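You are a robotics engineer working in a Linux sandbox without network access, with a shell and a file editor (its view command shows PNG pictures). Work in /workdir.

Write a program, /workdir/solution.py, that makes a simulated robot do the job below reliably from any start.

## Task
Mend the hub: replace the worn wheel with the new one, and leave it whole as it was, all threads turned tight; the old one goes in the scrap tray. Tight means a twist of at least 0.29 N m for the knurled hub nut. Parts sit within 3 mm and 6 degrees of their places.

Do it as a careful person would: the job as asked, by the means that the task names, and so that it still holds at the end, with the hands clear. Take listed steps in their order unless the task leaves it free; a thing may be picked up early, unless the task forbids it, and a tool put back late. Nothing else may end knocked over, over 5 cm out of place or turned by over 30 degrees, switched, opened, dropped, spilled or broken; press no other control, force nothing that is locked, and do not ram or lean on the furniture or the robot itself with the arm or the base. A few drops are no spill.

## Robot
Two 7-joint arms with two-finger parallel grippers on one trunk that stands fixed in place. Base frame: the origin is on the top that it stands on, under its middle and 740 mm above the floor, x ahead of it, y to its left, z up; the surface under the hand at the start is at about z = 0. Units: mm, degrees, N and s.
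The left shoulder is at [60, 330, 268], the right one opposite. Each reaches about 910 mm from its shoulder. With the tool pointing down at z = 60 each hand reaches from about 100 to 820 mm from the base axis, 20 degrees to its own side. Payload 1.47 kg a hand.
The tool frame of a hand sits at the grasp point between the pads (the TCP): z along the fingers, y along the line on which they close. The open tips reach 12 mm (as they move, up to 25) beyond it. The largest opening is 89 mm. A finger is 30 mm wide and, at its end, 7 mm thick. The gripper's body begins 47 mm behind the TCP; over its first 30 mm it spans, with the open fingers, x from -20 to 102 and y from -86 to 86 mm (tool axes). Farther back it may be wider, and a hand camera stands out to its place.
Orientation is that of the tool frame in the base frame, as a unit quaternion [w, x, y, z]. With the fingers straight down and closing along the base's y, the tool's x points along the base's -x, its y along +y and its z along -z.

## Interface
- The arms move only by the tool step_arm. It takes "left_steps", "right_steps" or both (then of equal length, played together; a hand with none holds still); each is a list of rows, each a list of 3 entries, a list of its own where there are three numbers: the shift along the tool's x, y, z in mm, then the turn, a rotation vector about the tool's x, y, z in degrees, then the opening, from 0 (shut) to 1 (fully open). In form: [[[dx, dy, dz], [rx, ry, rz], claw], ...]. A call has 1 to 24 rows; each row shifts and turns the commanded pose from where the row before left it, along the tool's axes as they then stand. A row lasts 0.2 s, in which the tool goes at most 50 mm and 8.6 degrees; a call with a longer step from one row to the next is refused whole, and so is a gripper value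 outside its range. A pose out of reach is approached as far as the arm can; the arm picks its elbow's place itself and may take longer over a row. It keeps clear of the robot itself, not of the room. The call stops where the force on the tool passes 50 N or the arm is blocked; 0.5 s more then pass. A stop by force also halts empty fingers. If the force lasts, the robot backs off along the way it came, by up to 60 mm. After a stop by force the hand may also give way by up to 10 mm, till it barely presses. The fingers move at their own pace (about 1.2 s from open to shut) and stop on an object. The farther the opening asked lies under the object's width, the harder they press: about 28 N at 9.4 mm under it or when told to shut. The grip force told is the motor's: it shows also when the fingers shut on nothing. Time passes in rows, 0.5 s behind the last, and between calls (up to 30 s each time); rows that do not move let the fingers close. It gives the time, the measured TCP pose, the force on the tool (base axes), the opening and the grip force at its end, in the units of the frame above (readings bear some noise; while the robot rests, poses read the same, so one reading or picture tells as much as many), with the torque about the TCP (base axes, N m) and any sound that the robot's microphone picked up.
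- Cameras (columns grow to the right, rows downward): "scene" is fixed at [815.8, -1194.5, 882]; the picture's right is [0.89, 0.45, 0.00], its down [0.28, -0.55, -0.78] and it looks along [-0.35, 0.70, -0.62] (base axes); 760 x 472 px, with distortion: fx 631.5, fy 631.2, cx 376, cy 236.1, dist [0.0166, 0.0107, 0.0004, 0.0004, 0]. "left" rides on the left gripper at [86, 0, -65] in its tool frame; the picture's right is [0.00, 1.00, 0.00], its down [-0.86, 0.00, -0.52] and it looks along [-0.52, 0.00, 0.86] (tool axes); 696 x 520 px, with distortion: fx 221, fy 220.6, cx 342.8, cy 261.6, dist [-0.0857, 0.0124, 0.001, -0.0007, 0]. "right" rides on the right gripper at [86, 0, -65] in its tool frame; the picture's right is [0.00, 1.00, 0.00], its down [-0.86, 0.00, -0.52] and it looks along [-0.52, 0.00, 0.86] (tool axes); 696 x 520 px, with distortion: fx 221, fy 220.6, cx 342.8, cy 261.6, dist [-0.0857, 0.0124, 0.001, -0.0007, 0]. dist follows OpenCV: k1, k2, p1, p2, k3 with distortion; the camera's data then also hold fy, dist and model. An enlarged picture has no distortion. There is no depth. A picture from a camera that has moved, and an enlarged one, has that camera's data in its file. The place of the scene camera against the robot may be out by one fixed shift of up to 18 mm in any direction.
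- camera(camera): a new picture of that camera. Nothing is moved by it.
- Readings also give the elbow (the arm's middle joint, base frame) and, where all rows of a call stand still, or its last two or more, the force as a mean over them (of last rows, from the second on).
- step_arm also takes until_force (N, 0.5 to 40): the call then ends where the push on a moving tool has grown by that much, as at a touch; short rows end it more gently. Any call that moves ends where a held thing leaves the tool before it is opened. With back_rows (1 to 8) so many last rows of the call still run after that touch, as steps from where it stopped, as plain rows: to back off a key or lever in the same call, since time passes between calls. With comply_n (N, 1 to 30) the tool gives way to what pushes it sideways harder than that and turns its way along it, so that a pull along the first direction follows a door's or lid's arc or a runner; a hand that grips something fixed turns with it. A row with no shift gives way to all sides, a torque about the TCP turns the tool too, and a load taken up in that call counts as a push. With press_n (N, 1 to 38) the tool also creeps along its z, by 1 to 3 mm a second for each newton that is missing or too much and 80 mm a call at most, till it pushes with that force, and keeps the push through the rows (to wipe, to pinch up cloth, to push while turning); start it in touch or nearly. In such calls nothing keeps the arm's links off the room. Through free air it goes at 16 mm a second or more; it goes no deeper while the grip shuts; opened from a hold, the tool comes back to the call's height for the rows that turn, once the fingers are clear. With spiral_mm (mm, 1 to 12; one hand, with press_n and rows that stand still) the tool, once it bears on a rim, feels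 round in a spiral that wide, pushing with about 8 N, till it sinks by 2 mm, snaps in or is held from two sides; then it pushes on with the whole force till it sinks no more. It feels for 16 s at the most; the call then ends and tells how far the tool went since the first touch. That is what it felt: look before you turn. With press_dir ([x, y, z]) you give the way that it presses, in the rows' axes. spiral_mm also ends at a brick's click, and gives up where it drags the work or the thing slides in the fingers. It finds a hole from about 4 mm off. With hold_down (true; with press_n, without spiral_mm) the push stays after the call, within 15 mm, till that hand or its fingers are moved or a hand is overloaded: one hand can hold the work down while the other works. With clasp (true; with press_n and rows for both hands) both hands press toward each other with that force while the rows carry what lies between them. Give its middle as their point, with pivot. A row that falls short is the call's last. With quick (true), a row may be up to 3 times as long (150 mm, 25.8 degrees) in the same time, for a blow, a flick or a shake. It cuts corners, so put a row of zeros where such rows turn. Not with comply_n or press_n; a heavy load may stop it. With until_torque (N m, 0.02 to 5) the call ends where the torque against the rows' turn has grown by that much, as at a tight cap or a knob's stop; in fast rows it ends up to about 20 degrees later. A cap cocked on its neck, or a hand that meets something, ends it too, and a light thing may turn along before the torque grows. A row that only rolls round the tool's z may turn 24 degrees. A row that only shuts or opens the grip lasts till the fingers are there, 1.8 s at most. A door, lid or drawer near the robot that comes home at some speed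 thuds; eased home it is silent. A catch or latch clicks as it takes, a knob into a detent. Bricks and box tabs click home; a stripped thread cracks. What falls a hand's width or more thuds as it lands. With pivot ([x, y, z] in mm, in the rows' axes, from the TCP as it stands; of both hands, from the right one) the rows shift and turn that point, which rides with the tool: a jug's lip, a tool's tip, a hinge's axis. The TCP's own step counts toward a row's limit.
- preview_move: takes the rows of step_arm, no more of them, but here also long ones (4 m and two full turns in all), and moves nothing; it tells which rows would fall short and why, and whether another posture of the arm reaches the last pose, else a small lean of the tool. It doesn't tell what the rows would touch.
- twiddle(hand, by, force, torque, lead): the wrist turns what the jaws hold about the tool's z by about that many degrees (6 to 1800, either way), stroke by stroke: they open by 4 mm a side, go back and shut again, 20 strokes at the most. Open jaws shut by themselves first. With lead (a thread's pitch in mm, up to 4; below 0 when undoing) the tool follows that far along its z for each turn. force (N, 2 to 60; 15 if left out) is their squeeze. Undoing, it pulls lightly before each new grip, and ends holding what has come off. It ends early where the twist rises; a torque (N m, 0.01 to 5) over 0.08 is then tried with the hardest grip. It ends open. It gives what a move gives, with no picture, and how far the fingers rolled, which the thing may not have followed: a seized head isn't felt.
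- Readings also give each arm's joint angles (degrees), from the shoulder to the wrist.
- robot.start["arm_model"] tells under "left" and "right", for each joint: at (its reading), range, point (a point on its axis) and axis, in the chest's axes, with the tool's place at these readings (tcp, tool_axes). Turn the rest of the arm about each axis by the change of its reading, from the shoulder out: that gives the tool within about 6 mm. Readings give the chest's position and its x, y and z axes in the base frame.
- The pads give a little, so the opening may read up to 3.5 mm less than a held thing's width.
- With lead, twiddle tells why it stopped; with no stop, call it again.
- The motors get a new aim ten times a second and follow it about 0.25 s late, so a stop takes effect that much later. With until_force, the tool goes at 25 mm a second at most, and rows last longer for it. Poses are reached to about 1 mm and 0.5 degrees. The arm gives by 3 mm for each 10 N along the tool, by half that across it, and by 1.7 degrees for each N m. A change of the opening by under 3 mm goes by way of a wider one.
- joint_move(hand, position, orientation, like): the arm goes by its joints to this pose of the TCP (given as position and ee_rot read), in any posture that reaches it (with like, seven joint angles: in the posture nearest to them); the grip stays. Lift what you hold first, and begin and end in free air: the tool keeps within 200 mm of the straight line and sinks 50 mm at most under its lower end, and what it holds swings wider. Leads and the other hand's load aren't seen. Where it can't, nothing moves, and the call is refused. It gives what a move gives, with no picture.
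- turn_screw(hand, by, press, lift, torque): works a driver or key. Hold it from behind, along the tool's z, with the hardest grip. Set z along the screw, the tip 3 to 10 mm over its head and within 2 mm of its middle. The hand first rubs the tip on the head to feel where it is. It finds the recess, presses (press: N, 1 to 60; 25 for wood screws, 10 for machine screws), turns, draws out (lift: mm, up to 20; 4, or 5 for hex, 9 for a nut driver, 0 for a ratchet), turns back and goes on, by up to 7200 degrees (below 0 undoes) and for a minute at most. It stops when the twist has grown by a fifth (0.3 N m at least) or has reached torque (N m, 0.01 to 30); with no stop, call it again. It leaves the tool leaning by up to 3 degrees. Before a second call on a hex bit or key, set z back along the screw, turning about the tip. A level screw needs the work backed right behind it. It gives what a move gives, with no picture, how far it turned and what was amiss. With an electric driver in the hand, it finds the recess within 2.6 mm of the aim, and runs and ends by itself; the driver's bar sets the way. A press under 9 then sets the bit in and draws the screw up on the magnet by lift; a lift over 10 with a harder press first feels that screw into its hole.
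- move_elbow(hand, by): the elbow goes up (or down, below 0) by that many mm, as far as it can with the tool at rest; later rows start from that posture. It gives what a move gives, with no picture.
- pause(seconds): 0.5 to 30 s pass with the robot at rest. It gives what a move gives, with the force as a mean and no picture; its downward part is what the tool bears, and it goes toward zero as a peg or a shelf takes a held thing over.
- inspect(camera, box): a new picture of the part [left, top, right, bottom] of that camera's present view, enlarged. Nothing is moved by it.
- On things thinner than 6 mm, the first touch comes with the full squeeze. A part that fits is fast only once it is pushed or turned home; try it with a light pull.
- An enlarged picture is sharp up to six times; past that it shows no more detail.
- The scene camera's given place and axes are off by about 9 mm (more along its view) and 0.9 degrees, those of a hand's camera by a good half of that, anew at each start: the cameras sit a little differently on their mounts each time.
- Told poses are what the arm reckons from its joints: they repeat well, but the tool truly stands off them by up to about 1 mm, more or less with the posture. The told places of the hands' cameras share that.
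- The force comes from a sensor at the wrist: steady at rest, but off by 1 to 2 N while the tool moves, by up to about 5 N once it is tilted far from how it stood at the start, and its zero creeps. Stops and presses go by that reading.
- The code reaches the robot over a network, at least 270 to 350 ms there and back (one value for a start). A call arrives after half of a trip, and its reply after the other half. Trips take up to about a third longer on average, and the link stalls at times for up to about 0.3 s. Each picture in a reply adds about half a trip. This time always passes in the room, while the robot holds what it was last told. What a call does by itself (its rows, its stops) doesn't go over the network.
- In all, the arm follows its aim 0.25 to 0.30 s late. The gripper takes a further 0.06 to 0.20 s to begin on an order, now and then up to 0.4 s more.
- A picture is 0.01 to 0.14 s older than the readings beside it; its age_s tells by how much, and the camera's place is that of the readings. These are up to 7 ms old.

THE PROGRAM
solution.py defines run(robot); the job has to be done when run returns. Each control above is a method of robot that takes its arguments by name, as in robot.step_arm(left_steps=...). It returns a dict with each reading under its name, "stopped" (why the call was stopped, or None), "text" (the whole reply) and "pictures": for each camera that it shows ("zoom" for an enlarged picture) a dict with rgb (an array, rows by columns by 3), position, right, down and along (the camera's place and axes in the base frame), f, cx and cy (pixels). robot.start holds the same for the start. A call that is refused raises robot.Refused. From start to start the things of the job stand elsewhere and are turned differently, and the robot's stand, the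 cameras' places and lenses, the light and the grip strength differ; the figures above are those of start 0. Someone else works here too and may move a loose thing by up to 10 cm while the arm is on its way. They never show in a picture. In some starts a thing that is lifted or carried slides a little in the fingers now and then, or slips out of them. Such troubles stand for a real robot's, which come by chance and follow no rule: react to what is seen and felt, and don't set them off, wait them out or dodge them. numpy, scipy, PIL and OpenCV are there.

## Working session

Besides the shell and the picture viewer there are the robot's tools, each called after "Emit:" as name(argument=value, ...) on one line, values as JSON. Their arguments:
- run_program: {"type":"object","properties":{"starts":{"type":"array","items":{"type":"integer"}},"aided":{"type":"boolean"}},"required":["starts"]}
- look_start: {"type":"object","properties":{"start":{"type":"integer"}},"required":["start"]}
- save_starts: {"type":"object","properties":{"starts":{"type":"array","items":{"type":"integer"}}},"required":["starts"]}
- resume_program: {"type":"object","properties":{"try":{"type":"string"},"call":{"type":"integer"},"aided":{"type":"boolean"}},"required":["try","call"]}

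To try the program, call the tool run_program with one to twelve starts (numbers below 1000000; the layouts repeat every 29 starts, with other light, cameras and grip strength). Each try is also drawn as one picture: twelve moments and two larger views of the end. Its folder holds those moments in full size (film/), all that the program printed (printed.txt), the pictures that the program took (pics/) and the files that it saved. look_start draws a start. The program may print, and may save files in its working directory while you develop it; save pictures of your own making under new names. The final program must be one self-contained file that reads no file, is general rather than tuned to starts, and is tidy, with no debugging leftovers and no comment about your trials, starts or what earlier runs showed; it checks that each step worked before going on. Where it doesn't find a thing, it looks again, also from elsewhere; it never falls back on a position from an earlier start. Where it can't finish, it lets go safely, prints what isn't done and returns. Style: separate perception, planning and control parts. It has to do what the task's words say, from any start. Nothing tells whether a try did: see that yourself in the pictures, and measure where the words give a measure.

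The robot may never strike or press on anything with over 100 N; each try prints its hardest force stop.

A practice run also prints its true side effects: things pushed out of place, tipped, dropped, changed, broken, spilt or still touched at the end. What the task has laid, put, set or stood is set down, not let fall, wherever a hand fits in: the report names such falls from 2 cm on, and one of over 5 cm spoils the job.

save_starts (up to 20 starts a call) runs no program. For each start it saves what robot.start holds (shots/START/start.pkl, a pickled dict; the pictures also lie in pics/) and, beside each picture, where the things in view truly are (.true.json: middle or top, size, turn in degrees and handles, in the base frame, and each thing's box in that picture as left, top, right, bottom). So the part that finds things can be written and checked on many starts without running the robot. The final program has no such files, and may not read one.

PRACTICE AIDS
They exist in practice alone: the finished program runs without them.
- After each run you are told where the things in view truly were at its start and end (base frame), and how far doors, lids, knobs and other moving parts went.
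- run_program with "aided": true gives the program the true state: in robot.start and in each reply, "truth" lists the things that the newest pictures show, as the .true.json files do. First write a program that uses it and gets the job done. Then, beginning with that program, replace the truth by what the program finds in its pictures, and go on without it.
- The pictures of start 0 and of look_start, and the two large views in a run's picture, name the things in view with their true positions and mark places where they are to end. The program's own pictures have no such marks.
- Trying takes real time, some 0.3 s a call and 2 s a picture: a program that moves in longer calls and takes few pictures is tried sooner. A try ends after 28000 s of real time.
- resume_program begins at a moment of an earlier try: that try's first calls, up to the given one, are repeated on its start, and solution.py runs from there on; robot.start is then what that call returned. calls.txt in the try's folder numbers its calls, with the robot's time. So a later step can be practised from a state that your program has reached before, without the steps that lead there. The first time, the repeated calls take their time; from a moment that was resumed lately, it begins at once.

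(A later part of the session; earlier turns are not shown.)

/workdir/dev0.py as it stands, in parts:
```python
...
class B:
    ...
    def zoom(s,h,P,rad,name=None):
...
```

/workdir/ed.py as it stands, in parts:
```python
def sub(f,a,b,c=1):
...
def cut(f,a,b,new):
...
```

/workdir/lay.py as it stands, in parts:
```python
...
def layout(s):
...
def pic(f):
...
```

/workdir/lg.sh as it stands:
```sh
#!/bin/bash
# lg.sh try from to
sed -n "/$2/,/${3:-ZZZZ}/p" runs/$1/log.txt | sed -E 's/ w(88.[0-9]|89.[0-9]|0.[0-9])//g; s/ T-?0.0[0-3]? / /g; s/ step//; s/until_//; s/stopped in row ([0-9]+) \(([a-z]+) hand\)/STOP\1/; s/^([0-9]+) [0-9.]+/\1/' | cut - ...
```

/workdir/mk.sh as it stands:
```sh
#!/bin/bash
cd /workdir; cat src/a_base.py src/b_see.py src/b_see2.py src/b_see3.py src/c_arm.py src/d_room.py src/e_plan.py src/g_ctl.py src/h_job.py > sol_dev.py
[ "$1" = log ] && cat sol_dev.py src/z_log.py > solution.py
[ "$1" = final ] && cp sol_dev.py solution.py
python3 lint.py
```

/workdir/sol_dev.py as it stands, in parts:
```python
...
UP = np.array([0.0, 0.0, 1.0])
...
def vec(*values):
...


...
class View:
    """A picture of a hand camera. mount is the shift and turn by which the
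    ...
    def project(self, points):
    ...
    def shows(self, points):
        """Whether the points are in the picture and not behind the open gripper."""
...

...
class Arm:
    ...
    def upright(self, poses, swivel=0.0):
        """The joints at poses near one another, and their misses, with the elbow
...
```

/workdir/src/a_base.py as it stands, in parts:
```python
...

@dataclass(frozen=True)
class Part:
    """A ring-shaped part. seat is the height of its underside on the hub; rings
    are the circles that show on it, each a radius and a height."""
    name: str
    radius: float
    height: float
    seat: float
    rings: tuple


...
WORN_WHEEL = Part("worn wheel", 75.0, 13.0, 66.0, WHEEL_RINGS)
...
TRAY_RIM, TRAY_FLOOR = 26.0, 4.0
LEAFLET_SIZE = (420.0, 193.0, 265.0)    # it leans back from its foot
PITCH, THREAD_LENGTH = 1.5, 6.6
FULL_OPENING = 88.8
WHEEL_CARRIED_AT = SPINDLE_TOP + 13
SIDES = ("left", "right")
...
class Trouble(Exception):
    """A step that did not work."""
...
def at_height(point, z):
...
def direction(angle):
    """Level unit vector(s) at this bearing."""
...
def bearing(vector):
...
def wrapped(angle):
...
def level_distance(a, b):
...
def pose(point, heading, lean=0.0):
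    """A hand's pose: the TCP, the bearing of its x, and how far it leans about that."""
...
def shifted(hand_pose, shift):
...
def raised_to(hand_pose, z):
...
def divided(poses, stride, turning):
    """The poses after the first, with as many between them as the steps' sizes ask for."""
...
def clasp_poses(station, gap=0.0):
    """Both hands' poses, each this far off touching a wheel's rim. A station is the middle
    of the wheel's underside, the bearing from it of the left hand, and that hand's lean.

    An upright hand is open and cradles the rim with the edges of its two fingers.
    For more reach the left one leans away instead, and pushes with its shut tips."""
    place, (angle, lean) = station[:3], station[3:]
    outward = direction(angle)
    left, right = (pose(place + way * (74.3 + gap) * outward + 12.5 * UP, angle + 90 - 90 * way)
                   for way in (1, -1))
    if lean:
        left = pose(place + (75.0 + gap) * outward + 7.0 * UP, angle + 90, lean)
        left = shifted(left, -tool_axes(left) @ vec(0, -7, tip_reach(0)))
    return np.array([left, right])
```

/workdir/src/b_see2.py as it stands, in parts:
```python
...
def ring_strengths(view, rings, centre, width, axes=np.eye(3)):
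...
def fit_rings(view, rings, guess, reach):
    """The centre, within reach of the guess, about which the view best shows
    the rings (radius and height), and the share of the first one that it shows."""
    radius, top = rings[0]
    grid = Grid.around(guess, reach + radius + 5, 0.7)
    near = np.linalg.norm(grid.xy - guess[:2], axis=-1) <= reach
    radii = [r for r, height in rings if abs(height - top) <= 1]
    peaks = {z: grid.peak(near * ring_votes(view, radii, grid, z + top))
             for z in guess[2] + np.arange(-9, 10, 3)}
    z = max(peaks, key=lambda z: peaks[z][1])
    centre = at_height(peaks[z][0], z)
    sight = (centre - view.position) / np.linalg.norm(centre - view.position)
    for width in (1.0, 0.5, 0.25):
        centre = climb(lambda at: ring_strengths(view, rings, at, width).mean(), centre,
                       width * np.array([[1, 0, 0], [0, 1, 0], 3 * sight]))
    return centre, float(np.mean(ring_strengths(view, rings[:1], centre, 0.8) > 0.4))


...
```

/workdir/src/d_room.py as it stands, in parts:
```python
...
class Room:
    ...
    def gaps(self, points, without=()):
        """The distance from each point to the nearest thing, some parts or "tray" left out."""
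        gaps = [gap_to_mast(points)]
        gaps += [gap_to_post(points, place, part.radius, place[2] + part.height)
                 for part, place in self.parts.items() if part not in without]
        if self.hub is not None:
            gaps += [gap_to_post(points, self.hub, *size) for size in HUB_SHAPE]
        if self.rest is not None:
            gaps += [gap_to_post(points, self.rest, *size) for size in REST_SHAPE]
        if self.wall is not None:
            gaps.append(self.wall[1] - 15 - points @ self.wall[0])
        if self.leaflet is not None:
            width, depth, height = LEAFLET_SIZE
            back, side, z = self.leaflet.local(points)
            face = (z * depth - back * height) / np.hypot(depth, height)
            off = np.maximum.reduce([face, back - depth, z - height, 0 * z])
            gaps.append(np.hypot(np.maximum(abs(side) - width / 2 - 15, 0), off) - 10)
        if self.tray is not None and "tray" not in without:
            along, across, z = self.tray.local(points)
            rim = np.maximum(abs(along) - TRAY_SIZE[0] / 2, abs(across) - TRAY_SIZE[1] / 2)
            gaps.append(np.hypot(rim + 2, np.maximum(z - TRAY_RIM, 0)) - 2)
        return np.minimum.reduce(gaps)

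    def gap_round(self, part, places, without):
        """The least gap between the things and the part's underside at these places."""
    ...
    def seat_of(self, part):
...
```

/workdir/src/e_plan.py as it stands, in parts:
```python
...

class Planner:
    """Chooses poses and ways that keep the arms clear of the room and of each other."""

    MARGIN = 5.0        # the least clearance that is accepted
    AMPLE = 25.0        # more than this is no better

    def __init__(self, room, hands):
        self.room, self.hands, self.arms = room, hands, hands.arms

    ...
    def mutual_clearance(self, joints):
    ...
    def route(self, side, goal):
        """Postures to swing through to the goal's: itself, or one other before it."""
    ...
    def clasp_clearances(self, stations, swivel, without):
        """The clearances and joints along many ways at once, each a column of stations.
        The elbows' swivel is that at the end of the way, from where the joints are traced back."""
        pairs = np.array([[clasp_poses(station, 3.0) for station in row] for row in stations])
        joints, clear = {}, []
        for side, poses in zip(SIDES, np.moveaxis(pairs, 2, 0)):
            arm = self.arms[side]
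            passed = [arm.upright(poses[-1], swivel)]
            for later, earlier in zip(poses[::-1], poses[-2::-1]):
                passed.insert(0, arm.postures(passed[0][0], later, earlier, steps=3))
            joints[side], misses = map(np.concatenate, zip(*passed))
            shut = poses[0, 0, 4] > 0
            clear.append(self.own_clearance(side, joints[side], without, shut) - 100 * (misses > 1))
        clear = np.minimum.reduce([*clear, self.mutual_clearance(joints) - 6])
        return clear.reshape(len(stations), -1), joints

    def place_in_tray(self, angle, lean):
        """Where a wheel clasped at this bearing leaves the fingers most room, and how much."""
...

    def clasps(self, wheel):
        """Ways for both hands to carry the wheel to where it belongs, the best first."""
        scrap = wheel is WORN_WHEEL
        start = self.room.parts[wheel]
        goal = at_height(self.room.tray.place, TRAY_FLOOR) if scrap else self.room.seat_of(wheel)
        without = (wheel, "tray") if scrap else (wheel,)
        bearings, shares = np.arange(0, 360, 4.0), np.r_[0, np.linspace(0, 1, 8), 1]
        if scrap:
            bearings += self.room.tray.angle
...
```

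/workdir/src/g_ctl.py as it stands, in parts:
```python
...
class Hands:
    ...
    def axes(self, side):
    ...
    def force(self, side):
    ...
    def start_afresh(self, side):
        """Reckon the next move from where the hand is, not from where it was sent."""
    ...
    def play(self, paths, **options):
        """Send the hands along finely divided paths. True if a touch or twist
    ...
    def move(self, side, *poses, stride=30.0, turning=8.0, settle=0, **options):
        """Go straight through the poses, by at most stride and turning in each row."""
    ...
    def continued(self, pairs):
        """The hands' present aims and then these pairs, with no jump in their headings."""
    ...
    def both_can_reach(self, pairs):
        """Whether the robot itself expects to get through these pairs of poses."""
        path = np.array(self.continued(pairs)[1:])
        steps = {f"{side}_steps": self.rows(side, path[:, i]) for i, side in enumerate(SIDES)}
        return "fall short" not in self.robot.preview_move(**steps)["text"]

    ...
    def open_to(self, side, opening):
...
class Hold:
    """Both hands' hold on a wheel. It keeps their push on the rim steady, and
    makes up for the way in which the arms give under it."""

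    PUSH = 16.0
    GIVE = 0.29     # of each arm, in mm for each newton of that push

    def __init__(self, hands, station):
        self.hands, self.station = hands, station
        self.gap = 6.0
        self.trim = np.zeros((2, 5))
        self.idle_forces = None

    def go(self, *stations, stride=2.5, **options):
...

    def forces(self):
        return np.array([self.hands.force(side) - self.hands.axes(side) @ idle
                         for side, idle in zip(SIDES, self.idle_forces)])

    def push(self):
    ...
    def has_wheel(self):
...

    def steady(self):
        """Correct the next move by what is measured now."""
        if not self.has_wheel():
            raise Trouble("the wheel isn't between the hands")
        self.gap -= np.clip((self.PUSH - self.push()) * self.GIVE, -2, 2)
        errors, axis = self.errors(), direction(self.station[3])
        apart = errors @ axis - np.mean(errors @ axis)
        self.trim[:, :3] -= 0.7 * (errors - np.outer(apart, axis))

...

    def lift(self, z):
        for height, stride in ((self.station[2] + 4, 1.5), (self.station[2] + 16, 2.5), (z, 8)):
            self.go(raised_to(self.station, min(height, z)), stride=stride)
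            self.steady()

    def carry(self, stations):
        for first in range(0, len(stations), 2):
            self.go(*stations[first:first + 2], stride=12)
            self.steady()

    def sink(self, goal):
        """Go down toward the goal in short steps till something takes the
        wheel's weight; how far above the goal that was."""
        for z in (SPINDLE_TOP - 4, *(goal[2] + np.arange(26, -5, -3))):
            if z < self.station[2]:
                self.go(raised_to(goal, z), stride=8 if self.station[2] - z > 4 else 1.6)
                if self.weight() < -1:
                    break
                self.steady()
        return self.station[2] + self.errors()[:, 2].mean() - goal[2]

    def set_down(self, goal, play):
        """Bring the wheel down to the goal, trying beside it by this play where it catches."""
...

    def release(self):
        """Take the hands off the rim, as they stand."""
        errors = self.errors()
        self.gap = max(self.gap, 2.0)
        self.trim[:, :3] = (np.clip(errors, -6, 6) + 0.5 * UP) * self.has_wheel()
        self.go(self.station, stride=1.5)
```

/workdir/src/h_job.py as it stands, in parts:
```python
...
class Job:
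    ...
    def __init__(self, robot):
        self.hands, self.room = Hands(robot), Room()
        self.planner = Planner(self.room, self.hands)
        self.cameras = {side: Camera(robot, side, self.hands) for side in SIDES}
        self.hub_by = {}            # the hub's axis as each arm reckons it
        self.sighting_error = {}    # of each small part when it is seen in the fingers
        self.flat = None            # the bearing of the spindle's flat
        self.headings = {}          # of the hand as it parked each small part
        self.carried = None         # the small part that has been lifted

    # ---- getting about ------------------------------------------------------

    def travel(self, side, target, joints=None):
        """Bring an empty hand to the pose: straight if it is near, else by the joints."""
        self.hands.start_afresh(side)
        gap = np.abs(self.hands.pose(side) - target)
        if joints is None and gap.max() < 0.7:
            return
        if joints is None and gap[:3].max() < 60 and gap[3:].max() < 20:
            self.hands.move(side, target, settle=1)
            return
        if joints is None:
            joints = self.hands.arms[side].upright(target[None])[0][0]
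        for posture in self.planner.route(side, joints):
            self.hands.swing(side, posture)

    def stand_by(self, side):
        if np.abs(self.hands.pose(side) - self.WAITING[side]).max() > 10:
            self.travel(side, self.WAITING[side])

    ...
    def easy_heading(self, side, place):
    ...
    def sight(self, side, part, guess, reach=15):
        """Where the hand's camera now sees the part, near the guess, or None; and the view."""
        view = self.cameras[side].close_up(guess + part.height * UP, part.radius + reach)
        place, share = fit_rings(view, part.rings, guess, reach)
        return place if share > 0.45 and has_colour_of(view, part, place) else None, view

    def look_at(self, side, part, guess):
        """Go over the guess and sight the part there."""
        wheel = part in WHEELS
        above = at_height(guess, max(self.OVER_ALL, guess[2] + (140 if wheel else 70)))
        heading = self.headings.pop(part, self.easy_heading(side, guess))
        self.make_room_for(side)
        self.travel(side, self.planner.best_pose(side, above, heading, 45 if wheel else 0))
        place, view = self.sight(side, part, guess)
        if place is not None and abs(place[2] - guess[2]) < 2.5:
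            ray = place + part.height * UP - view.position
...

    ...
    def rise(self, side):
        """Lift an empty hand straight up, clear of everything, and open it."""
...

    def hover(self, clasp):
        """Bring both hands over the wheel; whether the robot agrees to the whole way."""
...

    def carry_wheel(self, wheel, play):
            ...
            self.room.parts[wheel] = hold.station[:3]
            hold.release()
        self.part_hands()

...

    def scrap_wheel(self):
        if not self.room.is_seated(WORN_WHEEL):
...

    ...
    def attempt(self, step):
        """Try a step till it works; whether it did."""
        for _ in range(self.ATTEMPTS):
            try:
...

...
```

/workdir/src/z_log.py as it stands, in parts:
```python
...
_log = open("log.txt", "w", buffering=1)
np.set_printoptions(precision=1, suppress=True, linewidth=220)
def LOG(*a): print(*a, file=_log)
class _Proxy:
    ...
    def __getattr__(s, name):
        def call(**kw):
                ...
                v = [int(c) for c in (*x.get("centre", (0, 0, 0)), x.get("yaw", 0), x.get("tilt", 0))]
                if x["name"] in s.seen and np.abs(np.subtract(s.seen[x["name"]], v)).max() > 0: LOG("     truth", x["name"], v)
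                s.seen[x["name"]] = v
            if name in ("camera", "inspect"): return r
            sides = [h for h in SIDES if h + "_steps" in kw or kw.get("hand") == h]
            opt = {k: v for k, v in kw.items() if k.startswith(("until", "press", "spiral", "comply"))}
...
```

View /workdir/my/b.png

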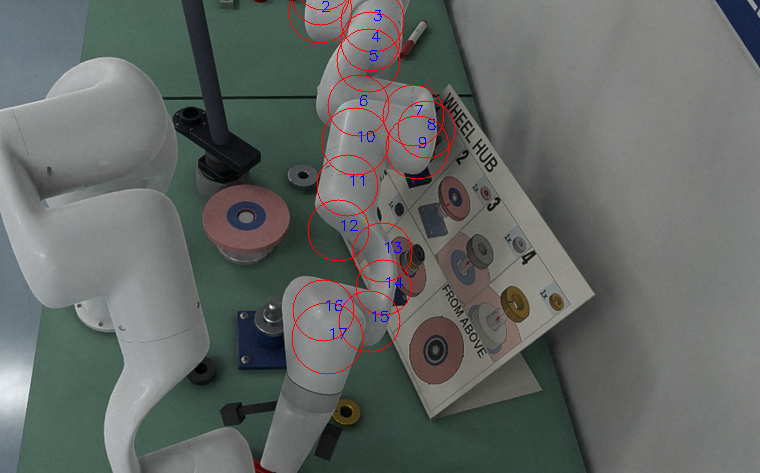

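```bash
cd /workdir; python3 - <<'E'
from st import *
import glob
def draw(p,c,yaw,mount=np.zeros(6)):
    v=View(p,np.ones(3),mount); im=p['rgb'][...,::-1].copy(); n=direction(yaw+90.); s=direction(yaw+0.); foot=at_height(c,0)-96.5*n
    for d,col in((193,(0,0,255)),(134,(255,0,0))):
        P=np.array([foot-210*s,foot+210*s,foot+210*s+d*n+265*UP,foot-210*s+d*n+265*UP]); u,w=v.project(P)
        cv2.polylines(im,[np.c_[u,w].astype(np.int32)],True,col,1)
    return im
a=draw(pic(glob.glob('runs/019_start20/pics/*zoom.png')[0]),vec(448,49,0),-30)
l=layout(2)['leaflet']; print(l)
b=draw(pic('shots/2/pics/000_scene.png'),vec(*l['centre']),l['yaw'])
cv2.imwrite('my/b.png',np.hstack([a[:470,250:],b[:470,250:]]))
print({tuple(layout(s)['leaflet']['size']) for s in range(40)})
E
```

```text
{'name': 'leaflet', 'centre': [520.0, -37.0, 133.0], 'size': [420.0, 193.0, 265.0], 'yaw': -101.0, 'tilt': 0, 'foot_top_z': [0.0, 265.0], 'box': [434, 155, 701, 362]}
{(420.0, 193.0, 265.0)}
```

View /workdir/my/b.png

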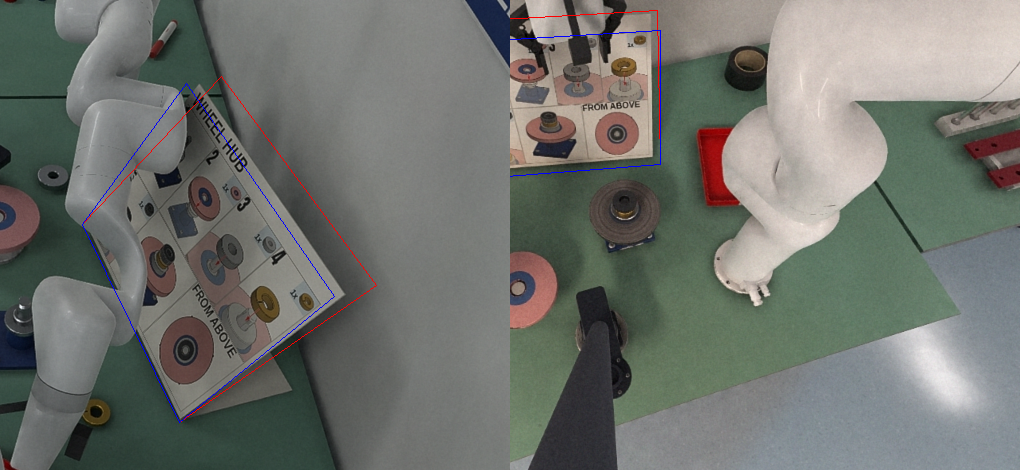

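```bash
cd /workdir; for t in 27 6; do ./lg.sh 018_start$t '== scrap' '== fit' 140 | sed -E 's/ T-?[0-9.]+//g; s/ h-?[0-9.]+//g' | grep -B3 -A3 "truth scrap tray"; grep "clasps worn\|fit_tray" runs/018_start$t/log.txt; done;  ./lg.sh 018_start20 '== fit' '== put' 140 | sed -E 's/ T-?[0-9.]+//g; s/ h-?[0-9.]+//g' | sed -n 13,28p
```

```text
     truth worn wheel [257, -451, 11, -99, 0]
135 l[279.3 -369.8 33.8] F[5.1 16.4 1.7] r[235.3 -522.6 16.4] F[-6.6 -14.5 -1.3] 
     truth worn wheel [257, -452, 10, -99, 0]
     truth scrap tray [256, -454, 13, -102, 0]
136 l[279.7 -370.1 33.9] F[4.7 17. 5.7] r[235.4 -523.1 16.2] F[-9.1 -12.4 10.2] 
     truth worn wheel [256, -452, 11, -98, 0]
137 l[278.3 -368.7 34.4] F[0.4 0.2 -0.1] r[235.8 -524.7 17.1] F[-1. 0.1 0.1] 
  -> fit_tray  Placed(place=array([ 255.5, -451.5,    0. ]), angle=np.float64(77.83843588539015))
  -> clasps worn wheel 11.7 [ 225.1 -108.7   66.    81.8   15. ] [ 255.2 -452.6    4.    73.8   15. ]
     truth worn wheel [499, -429, 11, -45, 0]
135 l[440.9 -363.3 32. ] F[-9.7 13.9 4.3] r[547.7 -483.8 16.6] F[5.7 -13.8 6.7] 
     truth worn wheel [501, -429, 11, -46, 0]
     truth scrap tray [498, -428, 13, -44, 0]
136 l[440.9 -362. 33.5] F[0.2 -0.2 0.1] r[550.2 -485.9 18.3] F[-0.1 0. 0.4] 
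137 l[440. -361.6 172.5] F[0.6 -0.5 0.3] 
138 l[440.5 -361.5 169.7] F[-0.2 1.2 -0.7]  the right wrist leant on something, up to 6 N
  -> fit_tray  Placed(place=array([ 496.9, -426.8,    0. ]), angle=np.float64(-44.62173754434424))
  -> clasps worn wheel 13.2 [ 306.8 -201.    66.   131.4   15. ] [ 499.1 -428.9    4.   131.4   22. ]
194 l[206.8 -47.2 91.3] F[0.1 0.1 -0.3] r[55.3 -101.4 91.1] F[0.5 -0.5 -0.6] 
195 l[206.9 -47. 68.5] F[-0.1 0. -0.1] r[55.1 -101.4 69. ] F[0.4 -0.5 -0.2] {'force': 8} 
     truth new wheel [132, -75, 63, -56, 0]
196 l[201.6 -48. 68.4] F[5. 4.5 0.7] r[61.9 -100.3 68.5] F[-7.3 -5.8 2.3] 
     truth new wheel [133, -75, 63, -56, 0]
197 l[202. -47.7 68.4] F[9.2 6. 1.1] r[62.7 -100.5 68.5] F[-14.2 -9.1 2.2] 
198 l[202.1 -47.7 68.5] F[11.5 7.4 -0.4] r[62.8 -100.4 68.4] F[-14. -10.3 2.9] 
     truth new wheel [133, -74, 65, -56, 0]
     truth wheel rest [132, -76, 33, -58, 0]
199 l[202. -47.3 70.3] F[12.4 8.3 -2.9] r[62.6 -99.8 70.4] F[-12.1 -9.1 -2.4] 
     truth new wheel [132, -74, 77, -56, 0]
     truth wheel rest [132, -75, 33, -58, 0]
200 l[201.8 -47.6 83.3] F[12.5 10.3 -3.3] r[62.3 -99.5 83.3] F[-12.4 -10.8 -2.3] 
     truth new wheel [132, -74, 132, -56, 0]
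201 l[201.8 -47.5 137.8] F[13.7 10.7 -3.2] r[62.3 -99.7 137.4] F[-13.4 -11.4 -2.2] 
     truth new wheel [182, -111, 132, -58, 0]
```

```bash
cd /workdir; python3 - <<'E'
from ed import *
sub('a_base.py','LEAFLET_SIZE = (420.0, 193.0, 265.0)    # it leans back from its foot','LEAFLET_SIZE = (420.0, 193.0, 265.0)\nLEAFLET_LEAN = 135.0        # how far its top stands behind its foot')
sub('d_room.py','(z * depth - back * height) / np.hypot(depth, height)','(z * LEAFLET_LEAN - back * height) / np.hypot(LEAFLET_LEAN, height)')
sub('d_room.py','width / 2 - 15, 0), off) - 10)','width / 2 - 8, 0), off) - 5)')
sub('a_base.py','(75.0 + gap) * outward + 7.0 * UP','(74.0 + gap) * outward + 6.0 * UP')
cut('e_plan.py','@dataclass(frozen=True)\nclass Clasp','class Planner','''@dataclass(frozen=True)
class Clasp:
    """A way for a wheel between both hands: its stations from where it lies to
    where it is set down, and each arm's joints at them."""
    merit: float
    stations: np.ndarray
    joints: dict


''')
sub('e_plan.py','self.mutual_clearance(joints) - 6])','self.mutual_clearance(joints) - 14])')
sub('e_plan.py','return clear.reshape(len(stations), -1), joints','''shape = stations.shape[:2]
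        return clear.reshape(shape), {side: joints[side].reshape(*shape, 7) for side in SIDES}''')
cut('e_plan.py','    def clasps(self, wheel)',None,'''    def clasp_ends(self, wheel, lean):
        """The stations, all round, at which the wheel can be set down where it belongs,
        and the room that the fingers have there."""
        bearings = self.room.tray.angle + np.arange(0, 360, 4.0)
        ends = [self.place_in_tray(angle, lean) if wheel is WORN_WHEEL
                else (self.room.seat_of(wheel), np.inf) for angle in bearings]
        places, slack = map(np.array, zip(*ends))
        return np.c_[places, bearings, np.full(len(bearings), lean)], slack

    def clasps_with(self, wheel, bow, swivel, lean, cost):
        """The clear ways with this bow of the path, swivel of the elbows and last lean."""
        without = (wheel, "tray")
        shares = np.r_[0, np.linspace(0, 1, 8), 1][:, None]
        ends, slack = self.clasp_ends(wheel, lean)
        starts = np.array([pose(self.room.parts[wheel], end[3], min(lean, 15)) for end in ends])
        sideways = pose(direction(bearing(ends[0] - starts[0]) + 90), 0)
        stations = np.array([starts + share * (ends - starts + 4 * bow * (1 - share) * sideways)
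                             for share in shares])
        stations[1:-1, :, 2] = WHEEL_CARRIED_AT
        if self.room.gap_round(wheel, stations[1:-1, 0, :3], without) < self.MARGIN:
            return
        table, joints = self.clasp_clearances(stations, swivel, without)
        table[-1] = np.minimum(table[-1], 2.5 * slack)
        rows, count = np.arange(len(shares)), len(ends)
        for swing in range(-30, 31, 2):
            cells = np.round(np.arange(count) + swing * shares).astype(int) % count
            clear = np.take_along_axis(table, cells, 1).min(0)
            merit = np.minimum(clear, 15) - abs(swing) / 6 - cost
            merit += ndimage.uniform_filter1d(np.clip(clear, 0, 25), 9, mode="wrap") / 16
            best = np.argmax(merit)
            if clear[best] > 0:
                chosen = rows, cells[:, best]
                yield Clasp(merit[best], stations[chosen],
                            {side: joints[side][chosen] for side in SIDES})

    def clasps(self, wheel):
        """Different ways for both hands to carry the wheel to where it belongs, the best first."""
        found, distinct = [], []
        for bow, swivel, lean in product((0, 40, -40), (0, -25, 25, -55), (0, 15, 22, 29, 35, 41)):
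            cost = abs(bow) / 20 + abs(swivel) / 18 + lean / (12 if wheel is WORN_WHEEL else 2)
            if all(clasp.merit < 13 - cost for clasp in found):
                found += self.clasps_with(wheel, bow, swivel, lean, cost)
        for clasp in sorted(found, key=lambda clasp: -clasp.merit):
            if all(np.abs(wrapped(clasp.stations - other.stations)).max() > 14 for other in distinct):
                distinct.append(clasp)
        return distinct
''')
cut('g_ctl.py','    def steady(self)','    def carry(self','''    def steady(self, by_feel=(False, False, False)):
        """Correct the next move by what is measured now. Along the axes on which something
        else holds the wheel, go by the forces; along the others, by the hands' places."""
        if not self.has_wheel():
            raise Trouble("the wheel isn't between the hands")
        apart = np.outer([1, -1], direction(self.station[3]))
        yielding = self.GIVE * (self.forces() - self.PUSH * apart + 1.5 * UP)
        errors = self.errors() - apart * np.sum(self.errors() * apart) / 2
        placing = self.GIVE * (self.push() - self.PUSH) * apart - 0.7 * errors
        self.trim[:, :3] += np.clip(np.where(by_feel, yielding, placing), -2.5, 2.5)

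    def take(self, station):
        """Come down on both sides of the wheel and close in on it."""
        self.gap = 6.0
        self.go(shifted(station, 22 * UP), stride=20)
        if self.go(station, stride=4, until_force=8):
            raise Trouble("the fingers met something at the wheel")
        self.idle_forces = [self.hands.force(side) @ self.hands.axes(side) for side in SIDES]
        for self.gap in (-2.0, -4.0, -6.5):
            self.go(station)
            if self.has_wheel():
                break
        for _ in range(4):
            self.steady(by_feel=(True, True, True))
            self.go(station)
        off = at_height(self.errors().mean(0), 0.0)
        self.station = shifted(station, off)
        self.trim[:, :3] -= off

    def lift(self, z):
        """Ease the wheel off what it sits on, and raise it to this height."""
        for by in (3, 5, 8):
            self.go(shifted(self.station, by * UP), stride=1.7)
            self.steady(by_feel=(True, True, False))
        self.go(raised_to(self.station, z), stride=6)
        self.steady()

''')
sub('g_ctl.py','PUSH = 16.0','PUSH = 18.0'); sub('g_ctl.py','GIVE = 0.29 ','GIVE = 0.32 ')
sub('g_ctl.py','''        self.gap = 6.0
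        self.trim = np''','''        self.gap = 3.0
        self.trim = np''')
cut('g_ctl.py','    def release(self)',None,'''    def release(self, z):
        """Take the hands off the rim as they stand, and raise them together to this height."""
        errors = self.errors()
        self.station = shifted(self.station, errors.mean(0))
        self.trim[:, :3] = (errors - errors.mean(0)) * self.has_wheel()
        self.gap = max(self.gap, 2.5)
        self.go(shifted(self.station, 0.5 * UP), stride=1.5)
        self.go(shifted(self.station, 16 * UP), stride=4)
        self.go(raised_to(self.station, z), stride=20)
''')
J='h_job.py'
cut(J,'    def hover(self','    def scrap_wheel','''    def join_hands(self, clasp, end):
        """Bring both hands to one end of the way; whether the robot agrees to all of it."""
        try:
            self.part_hands()
            for side in SIDES:
                self.travel(side, joints=clasp.joints[side][end])
        except Trouble:
            return False
        pairs = [clasp_poses(station, -3.0) for station in clasp.stations]
        return self.hands.both_can_reach(pairs[end:]) and self.hands.both_can_reach(pairs[end::-1])

    def part_hands(self):
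        with suppress(Trouble):
            self.stand_by("right")
        for side in SIDES:
            self.stand_by(side)
            self.rise(side)

    def carry_wheel(self, wheel, play):
        """Take the wheel between both hands to where it belongs, which has this much play.
        The hands meet and part at the hub's end of the way, where there is most room."""
        end = 1 if wheel is WORN_WHEEL else -2
        for clasp in self.planner.clasps(wheel)[:6]:
            if self.join_hands(clasp, end):
                break
        else:
            raise Trouble(f"the hands find no way with the {wheel.name}")
        start, *way, goal = clasp.stations
        if start[4]:
            self.hands.open_to("left", 0)
        hold = Hold(self.hands, way, clasp.stations[end])
        try:
            hold.go(*hold.way_to(start), stride=20)
            place, _ = self.sight("right", wheel, start[:3])
            if place is None or level_distance(place, start) > 6:
                raise Trouble(f"the {wheel.name} is no longer where it was")
            hold.transfer(start, goal, play)
        finally:
            ends = [at[:3] for at in (goal, start) if level_distance(at, hold.station) < 25]
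            self.room.parts[wheel] = ends[0] if ends else at_height(hold.station, 0.0)
            hold.release(WHEEL_CARRIED_AT)
            hold.go(*hold.way_to(clasp.stations[end]), stride=20)
            self.part_hands()

''')
cut('g_ctl.py','    def carry(self','    def sink','''    def carry(self, goal):
        way = self.way_to(goal)
        for first in range(0, len(way), 2):
            self.go(*way[first:first + 2], stride=12)
            self.steady()

''')
sub('g_ctl.py','''    def release(self, z)''','''    def transfer(self, start, goal, play):
        """Move the wheel; if that fails with it still held, put it back."""
        self.take(start)
        start = self.station
        try:
            self.lift()
            self.carry(goal)
            self.set_down(goal, play)
        except Trouble:
            if self.has_wheel():
                self.lift()
                self.carry(start)
                self.set_down(start, 1.5)
            raise

    def release(self, z)''')
sub('g_ctl.py','def release(self, z)','def release(self)'); sub('g_ctl.py',' together to this height.',' together.'); sub('g_ctl.py','raised_to(self.station, z), stride=20','raised_to(self.station, WHEEL_CARRIED_AT), stride=20')
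sub('g_ctl.py','def lift(self, z)','def lift(self)'); sub('g_ctl.py','raise it to this height.','raise it.'); sub('g_ctl.py','raised_to(self.station, z), stride=6','raised_to(self.station, WHEEL_CARRIED_AT), stride=6')
sub(J,'hold.release(WHEEL_CARRIED_AT)','hold.release()')
sub('g_ctl.py','''    def __init__(self, hands, station):
        self.hands, self.station = hands, station''','''    def __init__(self, hands, way, station):
        self.hands, self.way, self.station = hands, np.array(way), station''')
sub('g_ctl.py','''    def forces(self):''','''    def way_to(self, place):
        """The stations of the planned way from where the hands are to over this place."""
        here, there = (np.argmin(level_distance(self.way, at)) for at in (self.station, place))
        return self.way[np.linspace(here, there, abs(there - here) + 1).round().astype(int)]

    def forces(self):''')
sub('g_ctl.py','''        path = np.array(self.continued(pairs)[1:])
''','''        paths = (divided(self.continued(pairs), stride, 45) for stride in range(10, 500, 5))
        path = np.array(next(path for path in paths if len(path) <= self.ROWS_PER_CALL))
''')
cut(J,'    def travel(self','    def stand_by','''    def travel(self, side, target=None, joints=None):
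        """Bring an empty hand to a pose or a posture: straight if it is near, else by the joints."""
        self.hands.start_afresh(side)
        if joints is None:
            gap = np.abs(self.hands.pose(side) - target)
            if gap[:3].max() < 60 and gap[3:].max() < 20:
                if gap.max() > 1:
                    self.hands.move(side, target, settle=1)
                return
            joints = self.hands.arms[side].upright(target[None])[0][0]
        for posture in self.planner.route(side, joints):
            self.hands.swing(side, posture)

''')
sub(J,'self.headings.pop(part, self.easy_heading(side, guess))','self.headings.pop(part, self.easy_heading(side, guess) + 40 * self.failures)')
sub(J,'for _ in range(self.ATTEMPTS):','for self.failures in range(self.ATTEMPTS):')
sub(J,'''        self.carried = None         # the small part that has been lifted
''','''        self.carried = None         # the small part that has been lifted
        self.failures = 0           # of the present step
''')
sub('b_see2.py','''    return centre, float(np.mean(ring_strengths(view, rings[:1], centre, 0.8) > 0.4))''','''    strengths = ring_strengths(view, rings[:1], centre, 0.8)
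    return centre, float(np.mean(strengths > 0.4) / max(np.mean(strengths > 0), 0.4))''')
sub('b_see2.py','and the share of the first one that it shows."""','and how much of the first one is sharp."""')
sub(J,'share > 0.45','share > 0.55')
sub('z_log.py','''            sides = [h''','''            if "left_joint angles" in r and "right_joint angles" in r: print(s.n, *r["left_joint angles"], *r["right_joint angles"], file=_jl)
            sides = [h''')
sub('z_log.py','np.set_printoptions','_jl = open("joints.txt", "w", buffering=1)\nnp.set_printoptions')
sub('z_log.py','.max() > 0: LOG("     truth", x["name"], v)\n                s.seen[x["name"]] = v','.max() > 1: LOG("     truth", x["name"], v); s.seen[x["name"]] = v\n                s.seen.setdefault(x["name"], v)')
E
./mk.sh log; python3 t_plan.py | sed -E 's/^([0-9]+) .*worn/\1/'
```

```text
0 ('13', 29.0, [116.0, 116.0]) new ('16', 0.0, [80.0, 80.0]) 3.0s
1 ('14', 22.0, [131.0, 131.0]) new ('16', 0.0, [147.0, 147.0]) 1.8s
2 ('13', 15.0, [92.0, 76.0]) new ('12', 0.0, [192.0, 144.0]) 1.7s
3 ('15', 15.0, [92.0, 92.0]) new ('15', 0.0, [168.0, 160.0]) 1.9s
4 ('13', 29.0, [132.0, 132.0]) new ('13', 0.0, [172.0, 156.0]) 3.0s
5 ('14', 22.0, [117.0, 117.0]) new ('16', 0.0, [141.0, 141.0]) 2.3s
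6 ('13', 22.0, [100.0, 100.0]) new ('12', 0.0, [176.0, 160.0]) 2.6s
7 ('15', 15.0, [104.0, 104.0]) new ('13', 0.0, [172.0, 164.0]) 2.2s
8 ('15', 15.0, [145.0, 145.0]) new ('16', 0.0, [9.0, 9.0]) 2.6s
9 ('15', 15.0, [131.0, 131.0]) new ('16', 0.0, [79.0, 79.0]) 2.8s
10 ('15', 15.0, [117.0, 117.0]) new ('16', 0.0, [137.0, 137.0]) 2.5s
11 ('15', 15.0, [115.0, 115.0]) new ('16', 0.0, [-5.0, -5.0]) 3.0s
12 ('15', 15.0, [105.0, 105.0]) new ('8', 0.0, [189.0, 133.0]) 4.8s
13 ('11', 35.0, [131.0, 131.0]) new ('16', 0.0, [135.0, 135.0]) 3.3s
14 ('15', 0.0, [90.0, 90.0]) new ('13', 0.0, [10.0, 10.0]) 2.5s
15 ('14', 22.0, [116.0, 116.0]) new ('16', 0.0, [80.0, 80.0]) 1.9s
16 ('15', 15.0, [139.0, 139.0]) new ('16', 0.0, [-1.0, -1.0]) 2.0s
17 ('14', 15.0, [120.0, 120.0]) new ('16', 0.0, [4.0, 4.0]) 1.7s
18 ('15', 15.0, [122.0, 122.0]) new ('14', 0.0, [166.0, 142.0]) 1.8s
19 ('14', 15.0, [116.0, 116.0]) new ('15', 0.0, [132.0, 132.0]) 1.9s
20 ('2', 41.0, [141.0, 141.0]) new ('15', 0.0, [17.0, 9.0]) 16.4s
21 ('15', 15.0, [119.0, 119.0]) new ('13', 0.0, [171.0, 155.0]) 1.9s
22 ('13', 22.0, [100.0, 124.0]) new ('16', 0.0, [12.0, 12.0]) 1.8s
23 ('15', 15.0, [112.0, 112.0]) new ('15', 0.0, [160.0, 144.0]) 1.5s
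24 ('13', 0.0, [82.0, 58.0]) new ('13', 0.0, [6.0, 6.0]) 1.7s
25 ('15', 0.0, [87.0, 87.0]) new ('12', 0.0, [3.0, 3.0]) 2.1s
26 ('14', 15.0, [87.0, 79.0]) new ('16', 0.0, [23.0, 23.0]) 1.3s
27 ('11', 15.0, [82.0, 66.0]) new ('8', 0.0, [-2.0, -2.0]) 3.9s
28 ('14', 22.0, [114.0, 114.0]) new ('14', 0.0, [-10.0, -10.0]) 1.8s
```

```bash
cd /workdir && wc -l src/* && ls
```

```text
  159 src/a_base.py
  198 src/b_see.py
  131 src/b_see2.py
   30 src/b_see3.py
  118 src/c_arm.py
   60 src/d_room.py
  199 src/e_plan.py
  263 src/g_ctl.py
  484 src/h_job.py
   55 src/z_log.py
 1697 total
dev0.py
ed.py
kin.py
last.sh
lay.py
lg.sh
lint.py
mk.sh
mont.py
my
ortho.py
ov2.py
ov3.py
overlay.py
pics
runs
shots
sol_dev.py
solution.py
src
src_v1
st.py
start0
t_cal.py
t_col.py
t_diag.py
t_plan.py
t_plan0.py
t_r.py
t_see.py
tab.py
```

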